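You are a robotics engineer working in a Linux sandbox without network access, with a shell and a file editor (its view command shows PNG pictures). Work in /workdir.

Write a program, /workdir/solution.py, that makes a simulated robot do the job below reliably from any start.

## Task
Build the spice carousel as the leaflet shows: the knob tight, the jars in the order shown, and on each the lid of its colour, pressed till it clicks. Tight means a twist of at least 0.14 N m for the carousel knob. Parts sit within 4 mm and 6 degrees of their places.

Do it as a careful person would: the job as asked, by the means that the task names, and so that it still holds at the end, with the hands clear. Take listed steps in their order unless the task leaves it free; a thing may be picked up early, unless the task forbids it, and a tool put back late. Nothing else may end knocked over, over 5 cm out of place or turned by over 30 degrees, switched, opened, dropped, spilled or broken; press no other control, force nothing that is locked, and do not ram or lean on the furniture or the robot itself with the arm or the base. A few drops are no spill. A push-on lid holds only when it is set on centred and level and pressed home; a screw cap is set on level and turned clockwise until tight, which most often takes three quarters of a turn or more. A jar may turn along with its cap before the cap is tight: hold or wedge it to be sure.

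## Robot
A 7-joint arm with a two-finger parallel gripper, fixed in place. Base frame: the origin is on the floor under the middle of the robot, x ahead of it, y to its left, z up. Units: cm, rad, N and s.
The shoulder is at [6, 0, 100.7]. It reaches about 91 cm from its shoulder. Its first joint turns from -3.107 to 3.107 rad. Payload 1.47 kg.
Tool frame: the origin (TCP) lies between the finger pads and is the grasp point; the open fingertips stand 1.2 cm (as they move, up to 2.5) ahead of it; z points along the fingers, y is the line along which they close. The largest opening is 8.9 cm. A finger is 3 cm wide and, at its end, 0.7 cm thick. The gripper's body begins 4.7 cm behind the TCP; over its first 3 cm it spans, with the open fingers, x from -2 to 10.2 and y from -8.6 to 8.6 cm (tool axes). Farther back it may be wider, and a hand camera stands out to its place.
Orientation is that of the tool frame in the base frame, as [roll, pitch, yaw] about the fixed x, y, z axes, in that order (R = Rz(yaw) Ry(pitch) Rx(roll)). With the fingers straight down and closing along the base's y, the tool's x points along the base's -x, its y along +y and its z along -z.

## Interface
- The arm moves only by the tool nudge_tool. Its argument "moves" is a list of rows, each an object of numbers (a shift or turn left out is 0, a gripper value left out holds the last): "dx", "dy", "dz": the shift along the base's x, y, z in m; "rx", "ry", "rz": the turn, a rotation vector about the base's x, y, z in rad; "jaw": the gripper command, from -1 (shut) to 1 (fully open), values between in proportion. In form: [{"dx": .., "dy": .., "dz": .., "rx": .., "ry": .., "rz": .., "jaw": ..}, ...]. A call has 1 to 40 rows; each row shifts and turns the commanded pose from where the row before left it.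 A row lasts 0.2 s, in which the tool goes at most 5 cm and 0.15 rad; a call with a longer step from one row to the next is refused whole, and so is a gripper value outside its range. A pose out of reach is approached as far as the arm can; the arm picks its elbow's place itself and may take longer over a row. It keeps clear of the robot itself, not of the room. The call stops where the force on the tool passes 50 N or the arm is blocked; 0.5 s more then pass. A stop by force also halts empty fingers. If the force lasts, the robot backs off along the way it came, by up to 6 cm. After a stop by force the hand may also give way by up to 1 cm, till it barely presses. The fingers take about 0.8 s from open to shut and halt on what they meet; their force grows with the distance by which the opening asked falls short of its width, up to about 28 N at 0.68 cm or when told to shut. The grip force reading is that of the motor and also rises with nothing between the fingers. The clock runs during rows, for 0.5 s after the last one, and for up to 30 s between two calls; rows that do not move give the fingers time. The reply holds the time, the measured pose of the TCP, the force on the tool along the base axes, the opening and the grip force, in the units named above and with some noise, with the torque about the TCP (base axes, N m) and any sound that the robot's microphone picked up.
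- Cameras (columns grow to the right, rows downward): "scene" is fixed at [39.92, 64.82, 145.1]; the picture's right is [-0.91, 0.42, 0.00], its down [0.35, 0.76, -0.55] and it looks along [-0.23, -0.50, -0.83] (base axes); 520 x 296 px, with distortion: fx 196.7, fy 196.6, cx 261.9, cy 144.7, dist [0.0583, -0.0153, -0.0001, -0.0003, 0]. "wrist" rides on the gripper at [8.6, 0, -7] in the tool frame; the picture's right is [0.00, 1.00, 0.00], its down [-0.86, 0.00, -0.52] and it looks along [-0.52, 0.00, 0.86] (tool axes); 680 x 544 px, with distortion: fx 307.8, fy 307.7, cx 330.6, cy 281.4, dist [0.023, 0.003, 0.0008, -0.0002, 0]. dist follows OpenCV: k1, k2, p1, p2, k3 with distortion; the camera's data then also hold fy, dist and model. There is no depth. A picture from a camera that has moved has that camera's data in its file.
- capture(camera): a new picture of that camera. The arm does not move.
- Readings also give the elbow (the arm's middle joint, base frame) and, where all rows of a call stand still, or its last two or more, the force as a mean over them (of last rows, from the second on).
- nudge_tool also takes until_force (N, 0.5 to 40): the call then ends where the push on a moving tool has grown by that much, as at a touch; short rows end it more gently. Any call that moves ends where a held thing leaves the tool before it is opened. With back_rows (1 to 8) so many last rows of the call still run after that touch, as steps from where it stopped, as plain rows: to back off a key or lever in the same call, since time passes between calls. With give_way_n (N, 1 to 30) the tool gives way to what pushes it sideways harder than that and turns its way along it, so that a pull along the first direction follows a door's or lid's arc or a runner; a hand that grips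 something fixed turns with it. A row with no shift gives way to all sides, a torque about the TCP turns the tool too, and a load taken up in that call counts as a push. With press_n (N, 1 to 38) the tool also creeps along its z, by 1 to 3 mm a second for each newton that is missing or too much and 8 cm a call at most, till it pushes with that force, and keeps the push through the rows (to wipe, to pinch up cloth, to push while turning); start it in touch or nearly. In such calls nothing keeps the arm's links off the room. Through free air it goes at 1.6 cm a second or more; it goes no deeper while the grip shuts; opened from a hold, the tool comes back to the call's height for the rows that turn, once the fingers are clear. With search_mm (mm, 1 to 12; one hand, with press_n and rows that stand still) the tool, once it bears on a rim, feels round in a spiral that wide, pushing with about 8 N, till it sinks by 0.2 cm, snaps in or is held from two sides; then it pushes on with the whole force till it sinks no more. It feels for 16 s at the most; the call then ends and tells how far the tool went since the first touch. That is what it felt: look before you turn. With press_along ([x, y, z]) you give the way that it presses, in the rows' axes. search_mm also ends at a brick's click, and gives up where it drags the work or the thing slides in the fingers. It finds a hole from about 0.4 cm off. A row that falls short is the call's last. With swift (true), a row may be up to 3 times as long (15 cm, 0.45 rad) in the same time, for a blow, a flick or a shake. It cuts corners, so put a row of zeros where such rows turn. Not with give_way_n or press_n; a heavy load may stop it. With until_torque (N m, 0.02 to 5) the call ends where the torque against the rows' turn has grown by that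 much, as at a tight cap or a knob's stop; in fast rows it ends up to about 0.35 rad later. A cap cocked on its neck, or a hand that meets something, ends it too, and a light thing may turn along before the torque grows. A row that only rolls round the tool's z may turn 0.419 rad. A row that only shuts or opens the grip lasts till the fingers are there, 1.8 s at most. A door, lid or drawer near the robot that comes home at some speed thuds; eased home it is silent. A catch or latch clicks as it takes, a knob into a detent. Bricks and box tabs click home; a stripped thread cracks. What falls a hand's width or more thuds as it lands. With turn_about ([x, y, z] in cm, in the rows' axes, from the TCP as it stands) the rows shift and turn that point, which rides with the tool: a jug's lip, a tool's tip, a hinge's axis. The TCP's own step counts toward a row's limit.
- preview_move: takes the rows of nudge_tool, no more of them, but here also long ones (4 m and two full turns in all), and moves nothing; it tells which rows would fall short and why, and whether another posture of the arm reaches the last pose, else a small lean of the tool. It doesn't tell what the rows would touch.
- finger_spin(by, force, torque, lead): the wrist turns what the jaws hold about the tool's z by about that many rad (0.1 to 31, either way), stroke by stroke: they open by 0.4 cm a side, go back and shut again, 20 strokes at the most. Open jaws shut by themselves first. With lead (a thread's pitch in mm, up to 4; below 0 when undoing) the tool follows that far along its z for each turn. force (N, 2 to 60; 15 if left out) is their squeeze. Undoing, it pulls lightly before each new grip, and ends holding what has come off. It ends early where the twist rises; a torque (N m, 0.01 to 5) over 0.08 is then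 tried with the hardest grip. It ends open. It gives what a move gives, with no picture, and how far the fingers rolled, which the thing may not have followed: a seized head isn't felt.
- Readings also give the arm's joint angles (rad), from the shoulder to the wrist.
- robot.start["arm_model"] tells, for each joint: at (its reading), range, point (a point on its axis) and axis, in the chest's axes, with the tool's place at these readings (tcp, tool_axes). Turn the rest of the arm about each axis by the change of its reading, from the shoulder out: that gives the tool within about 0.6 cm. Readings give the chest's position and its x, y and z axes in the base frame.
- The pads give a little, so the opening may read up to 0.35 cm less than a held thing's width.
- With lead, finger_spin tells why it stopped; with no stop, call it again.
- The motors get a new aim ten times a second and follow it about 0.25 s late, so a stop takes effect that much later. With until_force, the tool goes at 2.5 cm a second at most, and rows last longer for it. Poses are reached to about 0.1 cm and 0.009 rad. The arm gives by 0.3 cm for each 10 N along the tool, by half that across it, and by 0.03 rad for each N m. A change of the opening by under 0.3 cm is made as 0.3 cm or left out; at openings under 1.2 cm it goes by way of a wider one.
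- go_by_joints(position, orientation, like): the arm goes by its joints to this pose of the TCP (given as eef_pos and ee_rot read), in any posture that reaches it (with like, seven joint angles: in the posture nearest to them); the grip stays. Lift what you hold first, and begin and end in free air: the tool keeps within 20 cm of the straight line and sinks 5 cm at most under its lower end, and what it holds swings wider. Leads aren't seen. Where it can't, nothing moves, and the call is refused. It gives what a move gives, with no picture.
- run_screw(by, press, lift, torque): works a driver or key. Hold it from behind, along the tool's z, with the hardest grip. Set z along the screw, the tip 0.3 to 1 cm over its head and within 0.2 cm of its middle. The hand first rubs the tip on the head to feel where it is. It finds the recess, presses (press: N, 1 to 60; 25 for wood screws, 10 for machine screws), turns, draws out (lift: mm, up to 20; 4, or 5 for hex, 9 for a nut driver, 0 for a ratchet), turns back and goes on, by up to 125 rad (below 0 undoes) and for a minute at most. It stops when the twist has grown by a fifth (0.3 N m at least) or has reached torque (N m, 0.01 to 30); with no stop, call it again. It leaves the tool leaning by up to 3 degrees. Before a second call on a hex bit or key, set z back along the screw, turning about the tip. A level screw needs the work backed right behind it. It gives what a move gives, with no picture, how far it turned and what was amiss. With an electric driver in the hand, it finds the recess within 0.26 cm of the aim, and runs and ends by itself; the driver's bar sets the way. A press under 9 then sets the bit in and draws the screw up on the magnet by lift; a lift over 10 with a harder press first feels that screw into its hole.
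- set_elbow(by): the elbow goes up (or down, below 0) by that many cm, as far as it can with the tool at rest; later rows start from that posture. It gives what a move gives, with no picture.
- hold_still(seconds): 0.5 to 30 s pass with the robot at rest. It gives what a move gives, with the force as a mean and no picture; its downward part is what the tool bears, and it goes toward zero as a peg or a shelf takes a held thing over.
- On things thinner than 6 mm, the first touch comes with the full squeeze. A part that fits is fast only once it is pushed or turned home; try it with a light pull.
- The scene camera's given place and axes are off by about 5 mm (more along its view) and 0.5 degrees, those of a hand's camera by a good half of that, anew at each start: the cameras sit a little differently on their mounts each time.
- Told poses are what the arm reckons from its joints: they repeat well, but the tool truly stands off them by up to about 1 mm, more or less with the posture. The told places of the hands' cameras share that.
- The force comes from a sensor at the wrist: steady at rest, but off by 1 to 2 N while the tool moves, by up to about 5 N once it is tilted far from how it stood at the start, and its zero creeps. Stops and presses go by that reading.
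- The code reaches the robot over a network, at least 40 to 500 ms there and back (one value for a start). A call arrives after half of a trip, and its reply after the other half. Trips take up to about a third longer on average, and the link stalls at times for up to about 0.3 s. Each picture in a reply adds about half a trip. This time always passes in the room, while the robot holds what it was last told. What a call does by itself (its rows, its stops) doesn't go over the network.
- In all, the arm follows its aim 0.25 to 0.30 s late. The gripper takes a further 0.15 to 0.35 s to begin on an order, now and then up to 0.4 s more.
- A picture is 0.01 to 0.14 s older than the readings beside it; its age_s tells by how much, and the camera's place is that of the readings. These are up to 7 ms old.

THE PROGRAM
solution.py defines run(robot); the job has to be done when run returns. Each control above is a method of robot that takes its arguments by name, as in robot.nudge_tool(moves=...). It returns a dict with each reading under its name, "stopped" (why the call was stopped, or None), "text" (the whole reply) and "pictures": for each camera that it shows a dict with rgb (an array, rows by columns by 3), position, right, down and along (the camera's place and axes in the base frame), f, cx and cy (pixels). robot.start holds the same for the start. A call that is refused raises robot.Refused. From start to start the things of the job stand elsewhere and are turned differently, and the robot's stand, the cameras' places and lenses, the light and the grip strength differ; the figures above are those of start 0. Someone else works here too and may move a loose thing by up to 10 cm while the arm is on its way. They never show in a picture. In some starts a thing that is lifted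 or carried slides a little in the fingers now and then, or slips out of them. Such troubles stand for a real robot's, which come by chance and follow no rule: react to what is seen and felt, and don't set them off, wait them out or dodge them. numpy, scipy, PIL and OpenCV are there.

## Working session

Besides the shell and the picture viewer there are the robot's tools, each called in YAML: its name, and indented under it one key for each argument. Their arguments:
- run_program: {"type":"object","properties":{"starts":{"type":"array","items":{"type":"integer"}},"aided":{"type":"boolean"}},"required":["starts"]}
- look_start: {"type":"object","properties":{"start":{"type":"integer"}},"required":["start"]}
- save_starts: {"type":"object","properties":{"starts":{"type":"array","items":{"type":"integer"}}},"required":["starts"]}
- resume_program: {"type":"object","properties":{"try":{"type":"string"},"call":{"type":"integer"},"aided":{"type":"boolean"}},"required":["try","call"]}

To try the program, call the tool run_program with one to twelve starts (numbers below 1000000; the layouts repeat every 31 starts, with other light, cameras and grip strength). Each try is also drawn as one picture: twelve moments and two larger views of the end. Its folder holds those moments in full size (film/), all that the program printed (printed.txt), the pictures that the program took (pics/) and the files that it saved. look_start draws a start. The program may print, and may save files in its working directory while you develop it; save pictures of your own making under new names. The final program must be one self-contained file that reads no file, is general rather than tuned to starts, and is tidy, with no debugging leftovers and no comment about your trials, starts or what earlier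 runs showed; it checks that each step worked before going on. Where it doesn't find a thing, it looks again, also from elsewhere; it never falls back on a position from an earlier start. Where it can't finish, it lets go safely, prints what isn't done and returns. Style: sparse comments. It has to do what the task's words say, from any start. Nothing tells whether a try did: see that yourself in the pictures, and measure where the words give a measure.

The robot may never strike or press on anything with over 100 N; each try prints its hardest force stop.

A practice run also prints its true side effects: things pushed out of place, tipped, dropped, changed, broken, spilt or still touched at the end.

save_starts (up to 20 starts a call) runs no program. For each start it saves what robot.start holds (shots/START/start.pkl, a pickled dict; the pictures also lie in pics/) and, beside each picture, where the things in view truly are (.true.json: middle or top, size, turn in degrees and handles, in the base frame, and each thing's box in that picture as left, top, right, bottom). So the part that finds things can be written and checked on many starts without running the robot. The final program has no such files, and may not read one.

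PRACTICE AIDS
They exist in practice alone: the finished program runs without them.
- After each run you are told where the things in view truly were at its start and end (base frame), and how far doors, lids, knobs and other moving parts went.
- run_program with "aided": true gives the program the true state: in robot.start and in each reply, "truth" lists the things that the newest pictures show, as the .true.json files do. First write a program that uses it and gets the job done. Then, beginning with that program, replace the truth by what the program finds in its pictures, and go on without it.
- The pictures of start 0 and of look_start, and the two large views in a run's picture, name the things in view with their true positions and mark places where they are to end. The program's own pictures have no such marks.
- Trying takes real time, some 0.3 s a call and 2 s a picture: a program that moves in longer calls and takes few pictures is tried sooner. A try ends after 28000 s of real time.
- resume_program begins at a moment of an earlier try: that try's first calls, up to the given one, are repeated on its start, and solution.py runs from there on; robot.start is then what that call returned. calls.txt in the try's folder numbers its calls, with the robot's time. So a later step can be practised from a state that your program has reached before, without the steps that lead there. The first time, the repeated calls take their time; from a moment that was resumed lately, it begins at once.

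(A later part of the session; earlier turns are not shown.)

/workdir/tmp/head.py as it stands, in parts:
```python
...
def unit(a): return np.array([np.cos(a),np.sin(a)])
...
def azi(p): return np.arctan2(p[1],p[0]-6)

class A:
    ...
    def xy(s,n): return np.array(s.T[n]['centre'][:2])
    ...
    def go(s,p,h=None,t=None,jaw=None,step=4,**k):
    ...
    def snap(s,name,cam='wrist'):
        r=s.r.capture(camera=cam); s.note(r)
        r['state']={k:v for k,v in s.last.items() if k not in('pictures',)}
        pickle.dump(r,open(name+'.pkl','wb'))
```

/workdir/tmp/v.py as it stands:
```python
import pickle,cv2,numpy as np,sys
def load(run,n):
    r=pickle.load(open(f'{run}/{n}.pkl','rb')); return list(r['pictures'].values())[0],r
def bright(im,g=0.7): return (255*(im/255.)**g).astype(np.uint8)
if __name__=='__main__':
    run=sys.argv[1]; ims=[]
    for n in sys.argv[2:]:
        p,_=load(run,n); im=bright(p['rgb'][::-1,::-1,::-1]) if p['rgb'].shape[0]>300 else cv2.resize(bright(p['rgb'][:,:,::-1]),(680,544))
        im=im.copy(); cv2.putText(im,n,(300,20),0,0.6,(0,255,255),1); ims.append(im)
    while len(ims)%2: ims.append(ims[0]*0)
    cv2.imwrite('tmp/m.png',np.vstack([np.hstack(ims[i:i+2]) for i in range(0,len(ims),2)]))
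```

run_program:
  starts: [0,1,3,7,10,20]
  aided: true

```text
start 0: the program ran to its end; ended at 17 s after 11 calls; force stops 0; side effects: none; picture: runs/006_start0/film.png
truly, at the start (base frame, cm): carousel base middle [46.9, 48.5, 81.3], turned 135.0 degrees; bamboo turntable middle [28.3, 67.9, 76.0], turned 24.0 degrees; bamboo jar ring middle [61.9, 35.7, 75.5], turned 36.0 degrees; steel sleeve middle [38.0, 40.0, 76.3], turned -135.0 degrees; red spice jar middle [28.1, 40.8, 77.5], turned -70.0 degrees; yellow spice jar middle [22.1, 36.8, 77.5], turned -59.0 degrees; green spice jar middle [7.1, 58.4, 77.5], turned 14.0 degrees; orange spice jar middle [24.4, 47.8, 77.5], turned 75.0 degrees; blue spice jar middle [12.7, 47.0, 77.5], turned -118.0 degrees; black spice jar middle [17.0, 53.4, 77.5], turned -32.0 degrees; carousel knob middle [40.5, 22.4, 75.6], turned -33.0 degrees; red jar lid middle [48.8, 24.9, 74.8], turned -13.0 degrees; yellow jar lid middle [55.7, 18.3, 74.8], turned 4.0 degrees; green jar lid middle [35.5, 34.1, 74.8], turned 69.0 degrees; orange jar lid middle [32.8, 24.1, 74.8], turned 0.0 degrees; blue jar lid middle [45.4, 11.5, 74.8], turned -23.0 degrees
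truly, at the end (base frame, cm): carousel base middle [46.9, 48.5, 81.3], turned 135.0 degrees; bamboo turntable middle [28.3, 67.9, 76.0], turned 24.0 degrees; bamboo jar ring middle [61.9, 35.7, 75.5], turned 36.0 degrees; steel sleeve middle [38.0, 40.0, 76.3], turned -135.0 degrees; red spice jar middle [28.1, 40.8, 77.5], turned -70.0 degrees; yellow spice jar middle [22.1, 36.8, 77.5], turned -59.0 degrees; green spice jar middle [7.1, 58.4, 77.5], turned 14.0 degrees; orange spice jar middle [24.4, 47.8, 77.5], turned 75.0 degrees; blue spice jar middle [12.7, 47.0, 77.5], turned -118.0 degrees; black spice jar middle [17.0, 53.4, 77.5], turned -32.0 degrees; carousel knob middle [40.5, 22.4, 75.6], turned -33.0 degrees; red jar lid middle [48.8, 24.9, 74.8], turned -13.0 degrees; yellow jar lid middle [55.7, 18.3, 74.8], turned 4.0 degrees; green jar lid middle [35.5, 34.1, 74.8], turned 69.0 degrees; orange jar lid middle [32.8, 24.1, 74.8], turned 0.0 degrees; blue jar lid middle [45.4, 11.5, 74.8], turned -23.0 degrees
 2.5 p [32.54, 40.09, 120.0] e [0.08 0.05 0.  ] [ 0.002  0.002 -0.001] F [-0.1, 0.0, 0.5] [0.01, -0.03, 0.0] w 8.89 0.1 q [ 1.27 -0.33 -1.43] {}
 5.2 p [32.5, 40.1, 119.95] e [ 0.04  0.06 -0.05] [ 0.001  0.003 -0.002] F [-0.1, 0.1, -0.1] [-0.01, -0.02, 0.0] w 8.89 0.0 q [ 1.17 -0.21 -2.65] {}
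elbow 6.6 p [32.5, 40.09, 119.95] e [ 0.04  0.05 -0.05] [ 0.     0.003 -0.003] F [0.0, -0.2, -0.2] [0.04, 0.0, 0.0] w 8.89 0.1 q [ 1.17 -0.21 -2.65] {'out of reach, approached as far as the arm can': 'row 1'}
 9.2 p [43.15, 40.86, 111.96] e [ 0.08  0.05 -0.04] [-0.001 -0.003 -0.002] F [-0.1, -0.3, 0.4] [0.01, 0.0, 0.0] w 8.89 0.0 q [ 1.01 -0.34 -1.78] {}
 12.8 p [39.14, 43.88, 115.93] e [ 0.06  0.06 -0.07] [0.003 0.002 0.   ] F [0.0, 0.1, 0.2] [-0.02, 0.02, 0.0] w 8.89 0.0 q [ 1.24 -0.33 -0.02] {}
 16.3 p [35.16, 46.85, 111.96] e [ 0.08  0.02 -0.04] [ 0.002 -0.004 -0.004] F [-0.1, 0.0, 0.0] [0.0, -0.02, 0.01] w 8.89 0.1 q [ 1.43 -0.48  1.63] {}

start 1: the program ran to its end; ended at 14 s after 11 calls; force stops 0; side effects: none; picture: runs/006_start1/film.png
truly, at the start (base frame, cm): carousel base middle [28.9, 51.8, 81.3], turned -27.0 degrees; bamboo turntable middle [20.8, 72.0, 76.0], turned -47.0 degrees; bamboo jar ring middle [49.5, 41.4, 75.5], turned 41.0 degrees; steel sleeve middle [14.6, 48.6, 76.3], turned 48.0 degrees; red spice jar middle [9.8, 81.6, 77.5], turned -159.0 degrees; yellow spice jar middle [19.5, 34.4, 77.5], turned 174.0 degrees; green spice jar middle [1.0, 47.5, 77.5], turned 160.0 degrees; orange spice jar middle [14.5, 56.7, 77.5], turned 142.0 degrees; blue spice jar middle [5.8, 67.4, 77.5], turned 155.0 degrees; black spice jar middle [0.9, 61.5, 77.5], turned 20.0 degrees; carousel knob middle [21.4, 24.9, 75.6], turned 3.0 degrees; red jar lid middle [30.0, 20.8, 74.8], turned -78.0 degrees; yellow jar lid middle [44.9, 25.7, 74.8], turned -29.0 degrees; green jar lid middle [31.8, 37.0, 74.8], turned 136.0 degrees; orange jar lid middle [27.3, 29.7, 74.8], turned 88.0 degrees; blue jar lid middle [39.7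, 17.7, 74.8], turned 60.0 degrees
truly, at the end (base frame, cm): carousel base middle [28.9, 51.8, 81.3], turned -27.0 degrees; bamboo turntable middle [20.8, 72.0, 76.0], turned -47.0 degrees; bamboo jar ring middle [49.5, 41.4, 75.5], turned 41.0 degrees; steel sleeve middle [14.6, 48.6, 76.3], turned 48.0 degrees; red spice jar middle [9.8, 81.6, 77.5], turned -159.0 degrees; yellow spice jar middle [19.5, 34.4, 77.5], turned 174.0 degrees; green spice jar middle [1.0, 47.5, 77.5], turned 160.0 degrees; orange spice jar middle [14.5, 56.7, 77.5], turned 142.0 degrees; blue spice jar middle [5.8, 67.4, 77.5], turned 155.0 degrees; black spice jar middle [0.9, 61.5, 77.5], turned 20.0 degrees; carousel knob middle [21.4, 24.9, 75.6], turned 3.0 degrees; red jar lid middle [30.0, 20.8, 74.8], turned -78.0 degrees; yellow jar lid middle [44.9, 25.7, 74.8], turned -29.0 degrees; green jar lid middle [31.8, 37.0, 74.8], turned 136.0 degrees; orange jar lid middle [27.3, 29.7, 74.8], turned 88.0 degrees; blue jar lid middle [39.7, 17.7, 74.8], turned 60.0 degrees
 2.2 p [24.67, 42.91, 120.1] e [-0.04 -0.04  0.1 ] [-0.    -0.003 -0.003] F [0.0, -0.1, -0.1] [0.02, -0.02, 0.01] w 8.89 0.1 q [ 0.89  0.3  -2.43] {}
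 3.3 p [24.67, 42.9, 120.04] e [-0.04 -0.05  0.04] [ 0.002 -0.001  0.004] F [-0.2, 0.3, -0.3] [-0.06, -0.05, -0.01] w 8.89 0.0 q [ 0.88  0.31 -2.61] {}
elbow 4.4 p [24.69, 42.91, 120.02] e [-0.02 -0.04  0.02] [ 0.    -0.001  0.002] F [0.0, 0.2, -0.2] [-0.05, -0.02, 0.0] w 8.89 0.0 q [ 0.88  0.31 -2.61] {'out of reach, approached as far as the arm can': 'row 1'}
 6.9 p [35.1, 45.51, 112.07] e [ 0.08 -0.01  0.07] [-0.001  0.001 -0.002] F [-0.2, 0.3, 0.1] [-0.04, -0.03, 0.0] w 8.89 0.0 q [ 0.8   0.18 -1.7 ] {}
 10.1 p [30.65, 47.8, 116.04] e [ 0.07 -0.01  0.04] [ 0.    -0.002  0.   ] F [-0.2, 0.0, -0.5] [0.03, -0.04, -0.01] w 8.89 0.0 q [0.92 0.18 0.  ] {}
 13.4 p [26.28, 50.11, 112.09] e [0.15 0.02 0.09] [ 0.003  0.002 -0.002] F [0.2, 0.0, 0.0] [-0.01, 0.01, 0.01] w 8.89 0.1 q [1.17 0.1  1.74] {}

start 3: the program ran to its end; ended at 17 s after 11 calls; force stops 0; side effects: none; picture: runs/006_start3/film.png
truly, at the start (base frame, cm): carousel base middle [51.4, 12.0, 81.3], turned -9.0 degrees; bamboo turntable middle [61.8, 40.9, 76.0], turned 170.0 degrees; bamboo jar ring middle [61.8, -10.0, 75.5], turned -90.0 degrees; steel sleeve middle [68.7, 9.4, 76.3], turned -164.0 degrees; red spice jar middle [45.3, 26.6, 77.5], turned 127.0 degrees; yellow spice jar middle [37.8, 26.6, 77.5], turned -76.0 degrees; green spice jar middle [36.6, 44.3, 77.5], turned 20.0 degrees; orange spice jar middle [56.9, 26.2, 77.5], turned -167.0 degrees; blue spice jar middle [38.1, 35.3, 77.5], turned 136.0 degrees; black spice jar middle [66.2, 22.7, 77.5], turned 19.0 degrees; carousel knob middle [39.7, -1.4, 75.6], turned 57.0 degrees; red jar lid middle [48.3, -2.3, 74.8], turned -78.0 degrees; yellow jar lid middle [40.1, -11.5, 74.8], turned 108.0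 degrees; green jar lid middle [33.1, 0.9, 74.8], turned 8.0 degrees; orange jar lid middle [47.9, -11.9, 74.8], turned -46.0 degrees; blue jar lid middle [39.7, -20.4, 74.8], turned -85.0 degrees
truly, at the end (base frame, cm): carousel base middle [51.4, 12.0, 81.3], turned -9.0 degrees; bamboo turntable middle [61.8, 40.9, 76.0], turned 170.0 degrees; bamboo jar ring middle [61.8, -10.0, 75.5], turned -90.0 degrees; steel sleeve middle [68.7, 9.4, 76.3], turned -164.0 degrees; red spice jar middle [45.3, 26.6, 77.5], turned 127.0 degrees; yellow spice jar middle [37.8, 26.6, 77.5], turned -76.0 degrees; green spice jar middle [36.6, 44.3, 77.5], turned 20.0 degrees; orange spice jar middle [56.9, 26.2, 77.5], turned -167.0 degrees; blue spice jar middle [38.1, 35.3, 77.5], turned 136.0 degrees; black spice jar middle [66.2, 22.7, 77.5], turned 19.0 degrees; carousel knob middle [39.7, -1.4, 75.6], turned 57.0 degrees; red jar lid middle [48.3, -2.3, 74.8], turned -78.0 degrees; yellow jar lid middle [40.1, -11.5, 74.8], turned 108.0 degrees; green jar lid middle [33.1, 0.9, 74.8], turned 8.0 degrees; orange jar lid middle [47.9, -11.9, 74.8], turned -46.0 degrees; blue jar lid middle [39.7, -20.4, 74.8], turned -85.0 degrees
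 1.8 p [44.64, 13.81, 119.98] e [ 0.02  0.01 -0.02] [ 0.001 -0.002 -0.001] F [0.4, 0.2, -0.6] [-0.03, 0.06, 0.0] w 8.88 0.1 q [ 0.41 -0.06 -2.65] {}
 2.9 p [44.64, 13.82, 119.99] e [ 0.02  0.02 -0.01] [-0.001  0.001  0.003] F [0.4, -0.2, 0.0] [0.03, 0.07, 0.0] w 8.88 0.0 q [ 0.41 -0.05 -2.62] {}
elbow 4.7 p [44.64, 13.82, 119.99] e [ 0.02  0.02 -0.01] [-0.001  0.001  0.005] F [0.3, -0.3, -0.1] [0.04, 0.04, -0.01] w 8.88 0.0 q [ 0.41 -0.05 -2.62] {'out of reach, approached as far as the arm can': 'row 1'}
 7.6 p [53.54, 7.89, 111.97] e [ 0.04 -0.07 -0.03] [-0.     0.002  0.002] F [0.2, -0.2, -0.2] [0.02, 0.03, 0.0] w 8.88 0.0 q [ 0.25 -0.17 -1.76] {}
 11.6 p [52.17, 12.69, 115.97] e [ 0.01 -0.09 -0.03] [ 0.003  0.001 -0.006] F [0.4, -0.4, 0.1] [0.05, 0.06, 0.03] w 8.88 0.0 q [ 0.26  0.   -0.  ] {}
 15.5 p [50.89, 17.59, 112.0] e [ 0.06 -0.01  0.  ] [-0.002 -0.002 -0.003] F [0.1, -0.1, -0.2] [0.01, 0.02, 0.0] w 8.88 0.1 q [0.27 0.18 1.76] {}

start 7: the program ran to its end; ended at 30 s after 11 calls; force stops 0; side effects: none; picture: runs/006_start7/film.png
truly, at the start (base frame, cm): carousel base middle [66.5, 17.2, 81.3], turned -113.0 degrees; bamboo turntable middle [73.0, 43.0, 76.0], turned -95.0 degrees; bamboo jar ring middle [73.7, -3.6, 75.5], turned 6.0 degrees; steel sleeve middle [50.5, 5.6, 76.3], turned 119.0 degrees; red spice jar middle [58.2, 36.1, 77.5], turned -42.0 degrees; yellow spice jar middle [52.1, 13.6, 77.5], turned -105.0 degrees; green spice jar middle [44.3, 49.5, 77.5], turned 178.0 degrees; orange spice jar middle [80.3, 25.0, 77.5], turned 123.0 degrees; blue spice jar middle [49.9, 37.8, 77.5], turned 119.0 degrees; black spice jar middle [57.7, 46.2, 77.5], turned 57.0 degrees; carousel knob middle [46.8, 21.0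, 75.6], turned 152.0 degrees; red jar lid middle [44.6, -3.4, 74.8], turned -87.0 degrees; yellow jar lid middle [59.4, -14.1, 74.8], turned -19.0 degrees; green jar lid middle [58.0, 1.3, 74.8], turned -99.0 degrees; orange jar lid middle [44.5, 4.6, 74.8], turned 23.0 degrees; blue jar lid middle [49.9, -15.1, 74.8], turned 178.0 degrees
truly, at the end (base frame, cm): carousel base middle [66.5, 17.2, 81.3], turned -113.0 degrees; bamboo turntable middle [73.0, 43.0, 76.0], turned -95.0 degrees; bamboo jar ring middle [73.7, -3.6, 75.5], turned 6.0 degrees; steel sleeve middle [50.5, 5.6, 76.3], turned 119.0 degrees; red spice jar middle [58.2, 36.1, 77.5], turned -42.0 degrees; yellow spice jar middle [52.1, 13.6, 77.5], turned -105.0 degrees; green spice jar middle [44.3, 49.5, 77.5], turned 178.0 degrees; orange spice jar middle [80.3, 25.0, 77.5], turned 123.0 degrees; blue spice jar middle [49.9, 37.8, 77.5], turned 119.0 degrees; black spice jar middle [57.7, 46.2, 77.5], turned 57.0 degrees; carousel knob middle [46.8, 21.0, 75.6], turned 152.0 degrees; red jar lid middle [44.6, -3.4, 74.8], turned -87.0 degrees; yellow jar lid middle [59.4, -14.1, 74.8], turned -19.0 degrees; green jar lid middle [58.0, 1.3, 74.8], turned -99.0 degrees; orange jar lid middle [44.5, 4.6, 74.8], turned 23.0 degrees; blue jar lid middle [49.9, -15.1, 74.8], turned 178.0 degrees
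 3.5 p [56.1, 17.83, 120.02] e [-0.09  0.02  0.02] [-0.001 -0.004  0.   ] F [-0.2, 0.1, 0.1] [-0.01, -0.03, 0.0] w 8.88 0.1 q [0.1  0.42 2.67] {}
 12.7 p [56.19, 17.81, 120.05] e [-0.    0.    0.05] [-0.001 -0.002  0.001] F [0.1, -0.3, -0.1] [0.03, 0.0, 0.01] w 8.88 0.0 q [-0.22  1.23 -2.36] {}
elbow 15.5 p [56.17, 17.8, 120.05] e [-0.02 -0.01  0.05] [-0.  0. -0.] F [-0.1, -0.2, 0.1] [0.04, -0.01, -0.01] w 8.88 0.0 q [-0.01  0.63 -2.5 ] {'out of reach, approached as far as the arm can': 'row 1'}
 18.5 p [65.13, 12.15, 112.03] e [-0.03  0.06  0.03] [-0.001  0.001  0.001] F [0.0, 0.0, 0.4] [0.0, 0.0, -0.01] w 8.88 0.1 q [-0.05  0.46 -1.58] {}
 23.0 p [63.7, 16.93, 116.05] e [-0.05  0.04  0.05] [ 0.002 -0.001 -0.001] F [-0.3, -0.2, -0.2] [0.02, -0.04, 0.0] w 8.88 0.0 q [0.08 0.27 0.05] {}
 27.6 p [62.27, 21.74, 111.98] e [-0.08  0.05 -0.02] [-0.     0.002  0.003] F [0.0, -0.2, -0.3] [0.02, -0.01, 0.0] w 8.88 0.1 q [0.41 0.06 1.69] {}

start 10: the program ran to its end; ended at 13 s after 11 calls; force stops 0; side effects: none; picture: runs/006_start10/film.png
truly, at the start (base frame, cm): carousel base middle [62.5, 4.8, 81.3], turned -87.0 degrees; bamboo turntable middle [68.3, 26.0, 76.0], turned -16.0 degrees; bamboo jar ring middle [67.6, -20.9, 75.5], turned 0.0 degrees; steel sleeve middle [38.9, -3.7, 76.3], turned 108.0 degrees; red spice jar middle [48.7, 22.8, 77.5], turned -93.0 degrees; yellow spice jar middle [46.8, 5.0, 77.5], turned 177.0 degrees; green spice jar middle [40.5, 35.6, 77.5], turned -126.0 degrees; orange spice jar middle [48.9, 12.7, 77.5], turned -135.0 degrees; blue spice jar middle [40.0, 22.3, 77.5], turned -84.0 degrees; black spice jar middle [48.1, 32.4, 77.5], turned 130.0 degrees; carousel knob middle [50.4, -10.3,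 75.6], turned -81.0 degrees; red jar lid middle [44.3, -26.1, 74.8], turned 87.0 degrees; yellow jar lid middle [54.1, -29.3, 74.8], turned 109.0 degrees; green jar lid middle [77.5, 1.8, 74.8], turned -8.0 degrees; orange jar lid middle [39.1, 7.2, 74.8], turned -136.0 degrees; blue jar lid middle [37.5, -26.2, 74.8], turned 98.0 degrees
truly, at the end (base frame, cm): carousel base middle [62.5, 4.8, 81.3], turned -87.0 degrees; bamboo turntable middle [68.3, 26.0, 76.0], turned -16.0 degrees; bamboo jar ring middle [67.6, -20.9, 75.5], turned 0.0 degrees; steel sleeve middle [38.9, -3.7, 76.3], turned 108.0 degrees; red spice jar middle [48.7, 22.8, 77.5], turned -93.0 degrees; yellow spice jar middle [46.8, 5.0, 77.5], turned 177.0 degrees; green spice jar middle [40.5, 35.6, 77.5], turned -126.0 degrees; orange spice jar middle [48.9, 12.7, 77.5], turned -135.0 degrees; blue spice jar middle [40.0, 22.3, 77.5], turned -84.0 degrees; black spice jar middle [48.1, 32.4, 77.5], turned 130.0 degrees; carousel knob middle [50.4, -10.3, 75.6], turned -81.0 degrees; red jar lid middle [44.3, -26.1, 74.8], turned 87.0 degrees; yellow jar lid middle [54.1, -29.3, 74.8], turned 109.0 degrees; green jar lid middle [77.5, 1.8, 74.8], turned -8.0 degrees; orange jar lid middle [39.1, 7.2, 74.8], turned -136.0 degrees; blue jar lid middle [37.5, -26.2, 74.8], turned 98.0 degrees
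 1.6 p [50.84, 4.87, 120.0] e [-0.    0.02  0.  ] [ 0.001  0.002 -0.001] F [-0.4, 0.3, 0.3] [-0.03, -0.05, 0.0] w 8.87 0.1 q [ 1.94 -1.4  -2.81] {}
 3.1 p [50.85, 4.84, 120.01] e [ 0.01 -0.01  0.01] [ 0.    -0.    -0.003] F [-0.1, -0.2, 0.0] [0.03, -0.01, 0.0] w 8.87 0.0 q [ 1.89 -1.48 -2.39] {}
elbow 4.2 p [50.84, 4.85, 120.01] e [-0.    0.    0.01] [ 0.001 -0.    -0.002] F [0.3, -0.1, -0.2] [0.02, 0.05, 0.0] w 8.87 0.1 q [ 1.85 -1.55 -2.48] {'out of reach, approached as far as the arm can': 'row 1'}
 6.6 p [58.15, -2.86, 112.02] e [-0.01 -0.    0.02] [0.004 0.002 0.002] F [0.4, -0.1, 0.3] [0.0, 0.04, 0.02] w 8.87 0.1 q [ 2.14 -1.99 -1.51] {}
 9.8 p [57.86, 2.18, 116.0] e [-0.1   0.04  0.  ] [-0.002 -0.     0.001] F [0.0, 0.0, -0.4] [-0.01, -0.01, -0.01] w 8.87 0.1 q [ 2.05 -2.06 -0.06] {}
 12.9 p [57.66, 7.21, 111.94] e [-0.09  0.08 -0.06] [ 0.    -0.002 -0.004] F [0.1, 0.0, 0.1] [0.0, 0.0, -0.01] w 8.87 0.0 q [ 2.52 -2.07  1.93] {}

start 20: the program ran to its end; ended at 23 s after 12 calls; force stops 0; side effects: none; picture: runs/006_start20/film.png
truly, at the start (base frame, cm): carousel base middle [75.9, 6.2, 81.3], turned 170.0 degrees; bamboo turntable middle [73.0, 27.7, 76.0], turned -98.0 degrees; bamboo jar ring middle [76.5, -13.8, 75.5], turned -83.0 degrees; steel sleeve middle [57.7, -5.7, 76.3], turned -40.0 degrees; red spice jar middle [49.9, 20.7, 77.5], turned -152.0 degrees; yellow spice jar middle [47.9, 13.5, 77.5], turned 20.0 degrees; green spice jar middle [43.1, 35.6, 77.5], turned 82.0 degrees; orange spice jar middle [58.0, 19.3, 77.5], turned -156.0 degrees; blue spice jar middle [57.9, 31.2, 77.5], turned -100.0 degrees; black spice jar middle [50.2, 36.4, 77.5], turned 164.0 degrees; carousel knob middle [55.2, 9.7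, 75.6], turned 3.0 degrees; red jar lid middle [51.6, -8.2, 74.8], turned -69.0 degrees; yellow jar lid middle [77.6, -29.8, 74.8], turned -119.0 degrees; green jar lid middle [63.4, 5.3, 74.8], turned -81.0 degrees; orange jar lid middle [53.3, 0.3, 74.8], turned 0.0 degrees; blue jar lid middle [57.7, -16.5, 74.8], turned 148.0 degrees
truly, at the end (base frame, cm): carousel base middle [75.9, 6.2, 81.3], turned 170.0 degrees; bamboo turntable middle [73.0, 27.7, 76.0], turned -98.0 degrees; bamboo jar ring middle [76.5, -13.8, 75.5], turned -83.0 degrees; steel sleeve middle [57.7, -5.7, 76.3], turned -40.0 degrees; red spice jar middle [49.9, 20.7, 77.5], turned -152.0 degrees; yellow spice jar middle [47.9, 13.5, 77.5], turned 20.0 degrees; green spice jar middle [43.1, 35.6, 77.5], turned 82.0 degrees; orange spice jar middle [58.0, 19.3, 77.5], turned -156.0 degrees; blue spice jar middle [57.9, 31.2, 77.5], turned -100.0 degrees; black spice jar middle [50.2, 36.4, 77.5], turned 164.0 degrees; carousel knob middle [55.2, 9.7, 75.6], turned 3.0 degrees; red jar lid middle [51.6, -8.2, 74.8], turned -69.0 degrees; yellow jar lid middle [77.6, -29.8, 74.8], turned -119.0 degrees; green jar lid middle [63.4, 5.3, 74.8], turned -81.0 degrees; orange jar lid middle [53.3, 0.3, 74.8], turned 0.0 degrees; blue jar lid middle [57.7, -16.5, 74.8], turned 148.0 degrees
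 2.4 p [57.55, 8.28, 119.97] e [ 0.02  0.06 -0.03] [-0.003  0.003 -0.001] F [0.0, -0.1, -0.1] [0.02, 0.0, 0.0] w 8.88 0.1 q [-0.16  0.5   2.88] {}
 12.2 p [57.56, 8.25, 119.98] e [ 0.03  0.03 -0.02] [ 0.001 -0.001  0.002] F [0.0, 0.0, -0.1] [0.01, -0.01, 0.0] w 8.88 0.0 q [-0.52  1.31 -2.33] {}
elbow 13.8 p [57.54, 8.28, 120.01] e [0.01 0.06 0.01] [ 0.001 -0.001  0.002] F [-0.2, -0.2, -0.6] [0.04, -0.04, 0.0] w 8.88 0.0 q [-0.36  0.87 -2.46] {'out of reach, approached as far as the arm can': 'row 1'}
 16.3 p [65.31, 0.94, 111.94] e [ 0.01 -0.03 -0.06] [-0.     0.002 -0.   ] F [0.2, -0.1, -0.2] [0.02, 0.04, 0.0] w 8.88 0.0 q [-0.37  0.65 -1.54] {}
 19.6 p [64.76, 5.8, 115.94] e [-0.04 -0.14 -0.06] [ 0.    -0.001 -0.005] F [-0.3, 0.1, 0.4] [-0.01, 0.02, 0.0] w 8.88 0.2 q [-0.26  0.45  0.07] {}
 23.0 p [64.3, 10.88, 111.96] e [ 0.   -0.04 -0.04] [-0.     0.001 -0.002] F [0.0, 0.3, 0.2] [-0.02, 0.02, 0.0] w 8.88 0.1 q [0.13 0.23 1.74] {}
```

```bash
cd /workdir; python3 tmp/v.py runs/006_start0 s0 s1 s2 s3
```

```text
(no output)
```

View /workdir/tmp/m.png

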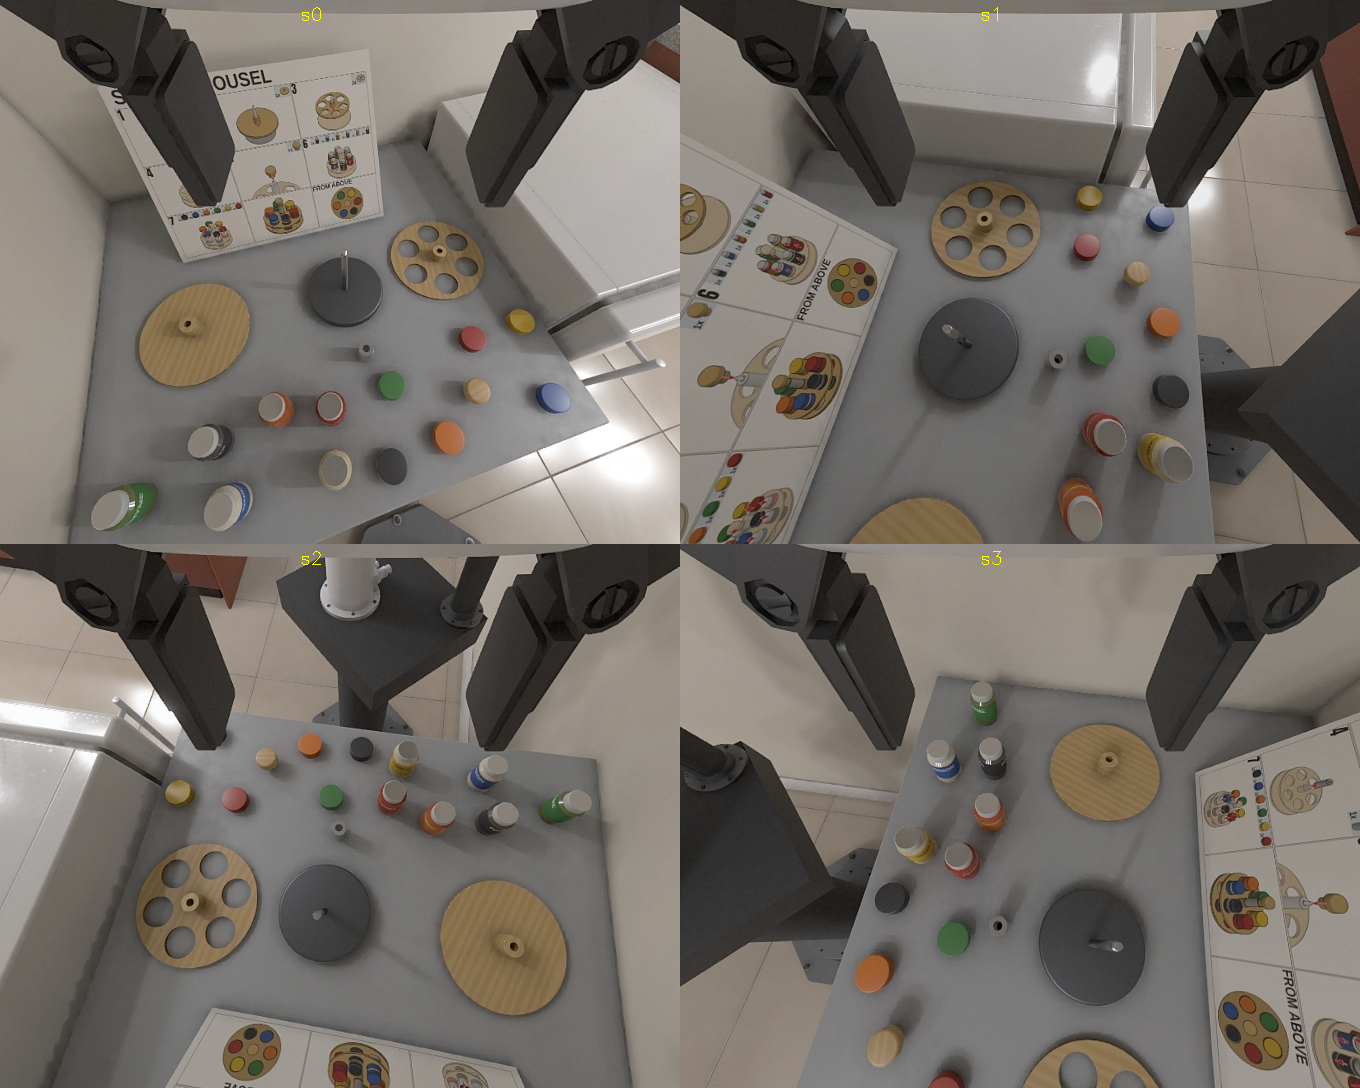

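```bash
cd /workdir; cat > tmp/cam.py <<'E'
import numpy as np, cv2, pickle
from scipy.spatial.transform import Rotation as Rot
class Cam:
    def __init__(s,p,corr=None):
        s.rgb=p['rgb']; s.C=np.array(p['position'],float); s.R=np.array([p['right'],p['down'],p['along']],float)
        U,_,V=np.linalg.svd(s.R); s.R=U@V
        s.f=np.array([p['f'],p['fy']]); s.c=np.array([p['cx'],p['cy']]); s.d=np.array(p['dist'])
        if corr is not None:
            s.C=s.C+corr[:3]@s.R; s.R=Rot.from_rotvec(corr[3:]).as_matrix()@s.R
    def proj(s,P):
        Q=(np.asarray(P,float)-s.C)@s.R.T
        z=np.maximum(Q[...,2],1e-3); x=Q[...,0]/z; y=Q[...,1]/z
        r=np.minimum(x*x+y*y,3); k1,k2,p1,p2,k3=s.d
        g=1+r*(k1+r*(k2+r*k3))
        return np.stack([x*g+2*p1*x*y+p2*(r+2*x*x),y*g+p1*(r+2*y*y)+2*p2*x*y],-1)*s.f+s.c
    def ray(s,uv):
        K=np.array([[s.f[0],0,s.c[0]],[0,s.f[1],s.c[1]],[0,0,1]])
        n=cv2.undistortPoints(np.array(uv,float).reshape(-1,1,2),K,s.d)[:,0]
        return np.c_[n,np.ones(len(n))]@s.R
    def hit(s,uv,z):
        d=s.ray(uv); return s.C+d*((z-s.C[2])/d[:,2])[:,None]
    def rect(s,c,half,res,z,ang=0):
        g=np.arange(-half,half,res); U,V=np.meshgrid(g,g)
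        fw=np.array([np.cos(ang),np.sin(ang)]); lf=np.array([-fw[1],fw[0]])
        P=np.dstack([c[0]-V*fw[0]-U*lf[0],c[1]-V*fw[1]-U*lf[1],np.full_like(U,z)])
        uv=s.proj(P).astype(np.float32)
        return cv2.remap(s.rgb,uv[...,0],uv[...,1],cv2.INTER_LINEAR)
def load(run,n,corr=None):
    r=pickle.load(open(f'{run}/{n}.pkl','rb')); return Cam(list(r['pictures'].values())[0],corr),r
E
cat > tmp/r.py <<'E'
import sys; sys.path.insert(0,'tmp')
from cam import *
ims=[]
for s in (0,1,3,7,10,20):
    run=f'runs/006_start{s}'
    cs=[load(run,n) for n in('s0','s1','s2','s3')]
    T={t['name']:t for c,r in cs for t in r['truth']}
    c=(np.array(T['bamboo turntable']['centre'][:2])+T['bamboo jar ring']['centre'][:2])/2
    R=np.array([cm.rect(c,55,0.22,74) for cm,_ in cs]).astype(float)
    R[R.sum(-1)==0]=np.nan
    m=np.nan_to_num(np.nanmedian(R,0))
    im=(255*(m/255)**0.7).astype(np.uint8)[...,::-1].copy()
    cv2.putText(im,f'{s} {c}',(5,20),0,0.6,(0,255,255),1)
    ims.append(im)
cv2.imwrite('tmp/m.png',np.vstack([np.hstack(ims[:3]),np.hstack(ims[3:])]))
E
python3 tmp/r.py 2>/dev/null
```

```text
(no output)
```

View /workdir/tmp/m.png

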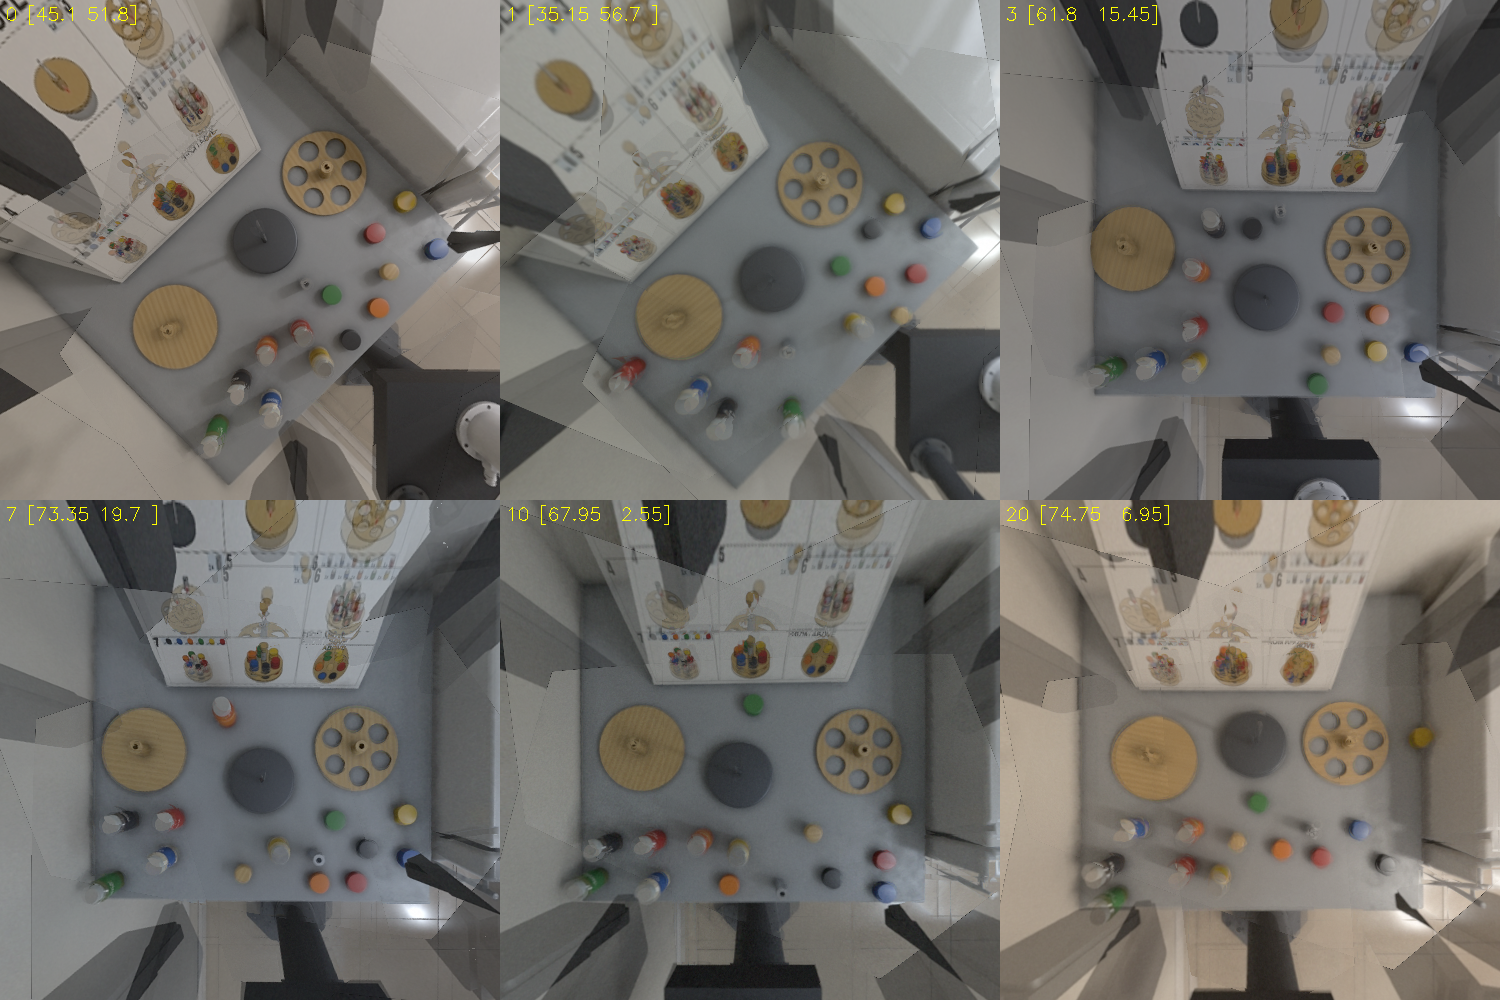

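```bash
cd /workdir; cat tmp/head.py > solution.py; cat >> solution.py <<'E'
def run(robot):
    a=A(robot); a.quiet=True
    H=97
    def close(n,tag,h,z,back=0,t=0):
        h=h+0.78
        p=a.xy(n)-back*unit(h)
        a.go([*a.p[:2],H]); a.go([*p,H],h,t)
        a.go([*p,z])
        a.snap(tag)
    a.go([35,40,105],a.h+azi([35,40])-azi(a.p))
    close('carousel base','base0',-1.5,92,0)
    close('carousel base','base1',-0.5,88,4,0.4)
    close('carousel base','base2',-3.0,92,-6)
    close('bamboo jar ring','ring0',-1.5,80)
    close('bamboo jar ring','ring1',-3.0,84,-3)
    close('steel sleeve','sleeve0',-3.0,81,2)
    close('steel sleeve','sleeve1',-3.0,84,-6)
    close('carousel knob','knob0',-3.0,80,3)
    close('carousel knob','knob1',-1.5,82,10,0.2)
    close('red jar lid','lid0',-3.0,78,1)
    a.snap('scene0','scene')
    close('bamboo turntable','tt0',1.5,81,0)
    close('bamboo turntable','tt1',1.5,86,-4)
    close('orange spice jar','jar0',3.0,84,4)
    close('orange spice jar','jar1',3.0,84,12,0.2)
    a.go([*a.p[:2],H]); a.go([40,45,118],0.78+1.57,0.0); a.snap('w0')
    a.go([30,35,110],0.78+1.57,0.3); a.snap('w1')
    a.snap('scene1','scene')
    a.go([45,35,110],0.78-1.57,0.0); a.snap('w2')
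    a.go([50,45,100],0.78-1.57,0.2); a.snap('w3')
    a.go([42,55,105],0.78,0.0); a.snap('scene2','scene')
E
```

```text
(no output)
```

run_program:
  starts: [0]
  aided: true

```text
start 0: the program ran to its end; ended at 111 s after 70 calls; force stops 0; side effects: none; picture: runs/007_start0/film.png
truly, at the start (base frame, cm): carousel base middle [46.9, 48.5, 81.3], turned 135.0 degrees; bamboo turntable middle [28.3, 67.9, 76.0], turned 24.0 degrees; bamboo jar ring middle [61.9, 35.7, 75.5], turned 36.0 degrees; steel sleeve middle [38.0, 40.0, 76.3], turned -135.0 degrees; red spice jar middle [28.1, 40.8, 77.5], turned -70.0 degrees; yellow spice jar middle [22.1, 36.8, 77.5], turned -59.0 degrees; green spice jar middle [7.1, 58.4, 77.5], turned 14.0 degrees; orange spice jar middle [24.4, 47.8, 77.5], turned 75.0 degrees; blue spice jar middle [12.7, 47.0, 77.5], turned -118.0 degrees; black spice jar middle [17.0, 53.4, 77.5], turned -32.0 degrees; carousel knob middle [40.5, 22.4, 75.6], turned -33.0 degrees; red jar lid middle [48.8, 24.9, 74.8], turned -13.0 degrees; yellow jar lid middle [55.7, 18.3, 74.8], turned 4.0 degrees; green jar lid middle [35.5, 34.1, 74.8], turned 69.0 degrees; orange jar lid middle [32.8, 24.1, 74.8], turned 0.0 degrees; blue jar lid middle [45.4, 11.5, 74.8], turned -23.0 degrees
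truly, at the end (base frame, cm): carousel base middle [46.9, 48.5, 81.3], turned 135.0 degrees; bamboo turntable middle [28.3, 67.9, 76.0], turned 24.0 degrees; bamboo jar ring middle [61.9, 35.7, 75.5], turned 36.0 degrees; steel sleeve middle [38.0, 40.0, 76.3], turned -135.0 degrees; red spice jar middle [28.1, 40.8, 77.5], turned -70.0 degrees; yellow spice jar middle [22.1, 36.8, 77.5], turned -59.0 degrees; green spice jar middle [7.1, 58.4, 77.5], turned 14.0 degrees; orange spice jar middle [24.4, 47.8, 77.5], turned 75.0 degrees; blue spice jar middle [12.7, 47.0, 77.5], turned -118.0 degrees; black spice jar middle [17.0, 53.4, 77.5], turned -32.0 degrees; carousel knob middle [40.5, 22.4, 75.6], turned -33.0 degrees; red jar lid middle [48.8, 24.9, 74.8], turned -13.0 degrees; yellow jar lid middle [55.7, 18.3, 74.8], turned 4.0 degrees; green jar lid middle [35.5, 34.1, 74.8], turned 69.0 degrees; orange jar lid middle [32.8, 24.1, 74.8], turned 0.0 degrees; blue jar lid middle [45.4, 11.5, 74.8], turned -23.0 degrees
```

```bash
cd /workdir; R=$(ls -d runs/*start0 | tail -1); echo $R; python3 tmp/v.py $R base1 sleeve0 knob1 lid0 tt0 jar1
```

```text
runs/007_start0
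```

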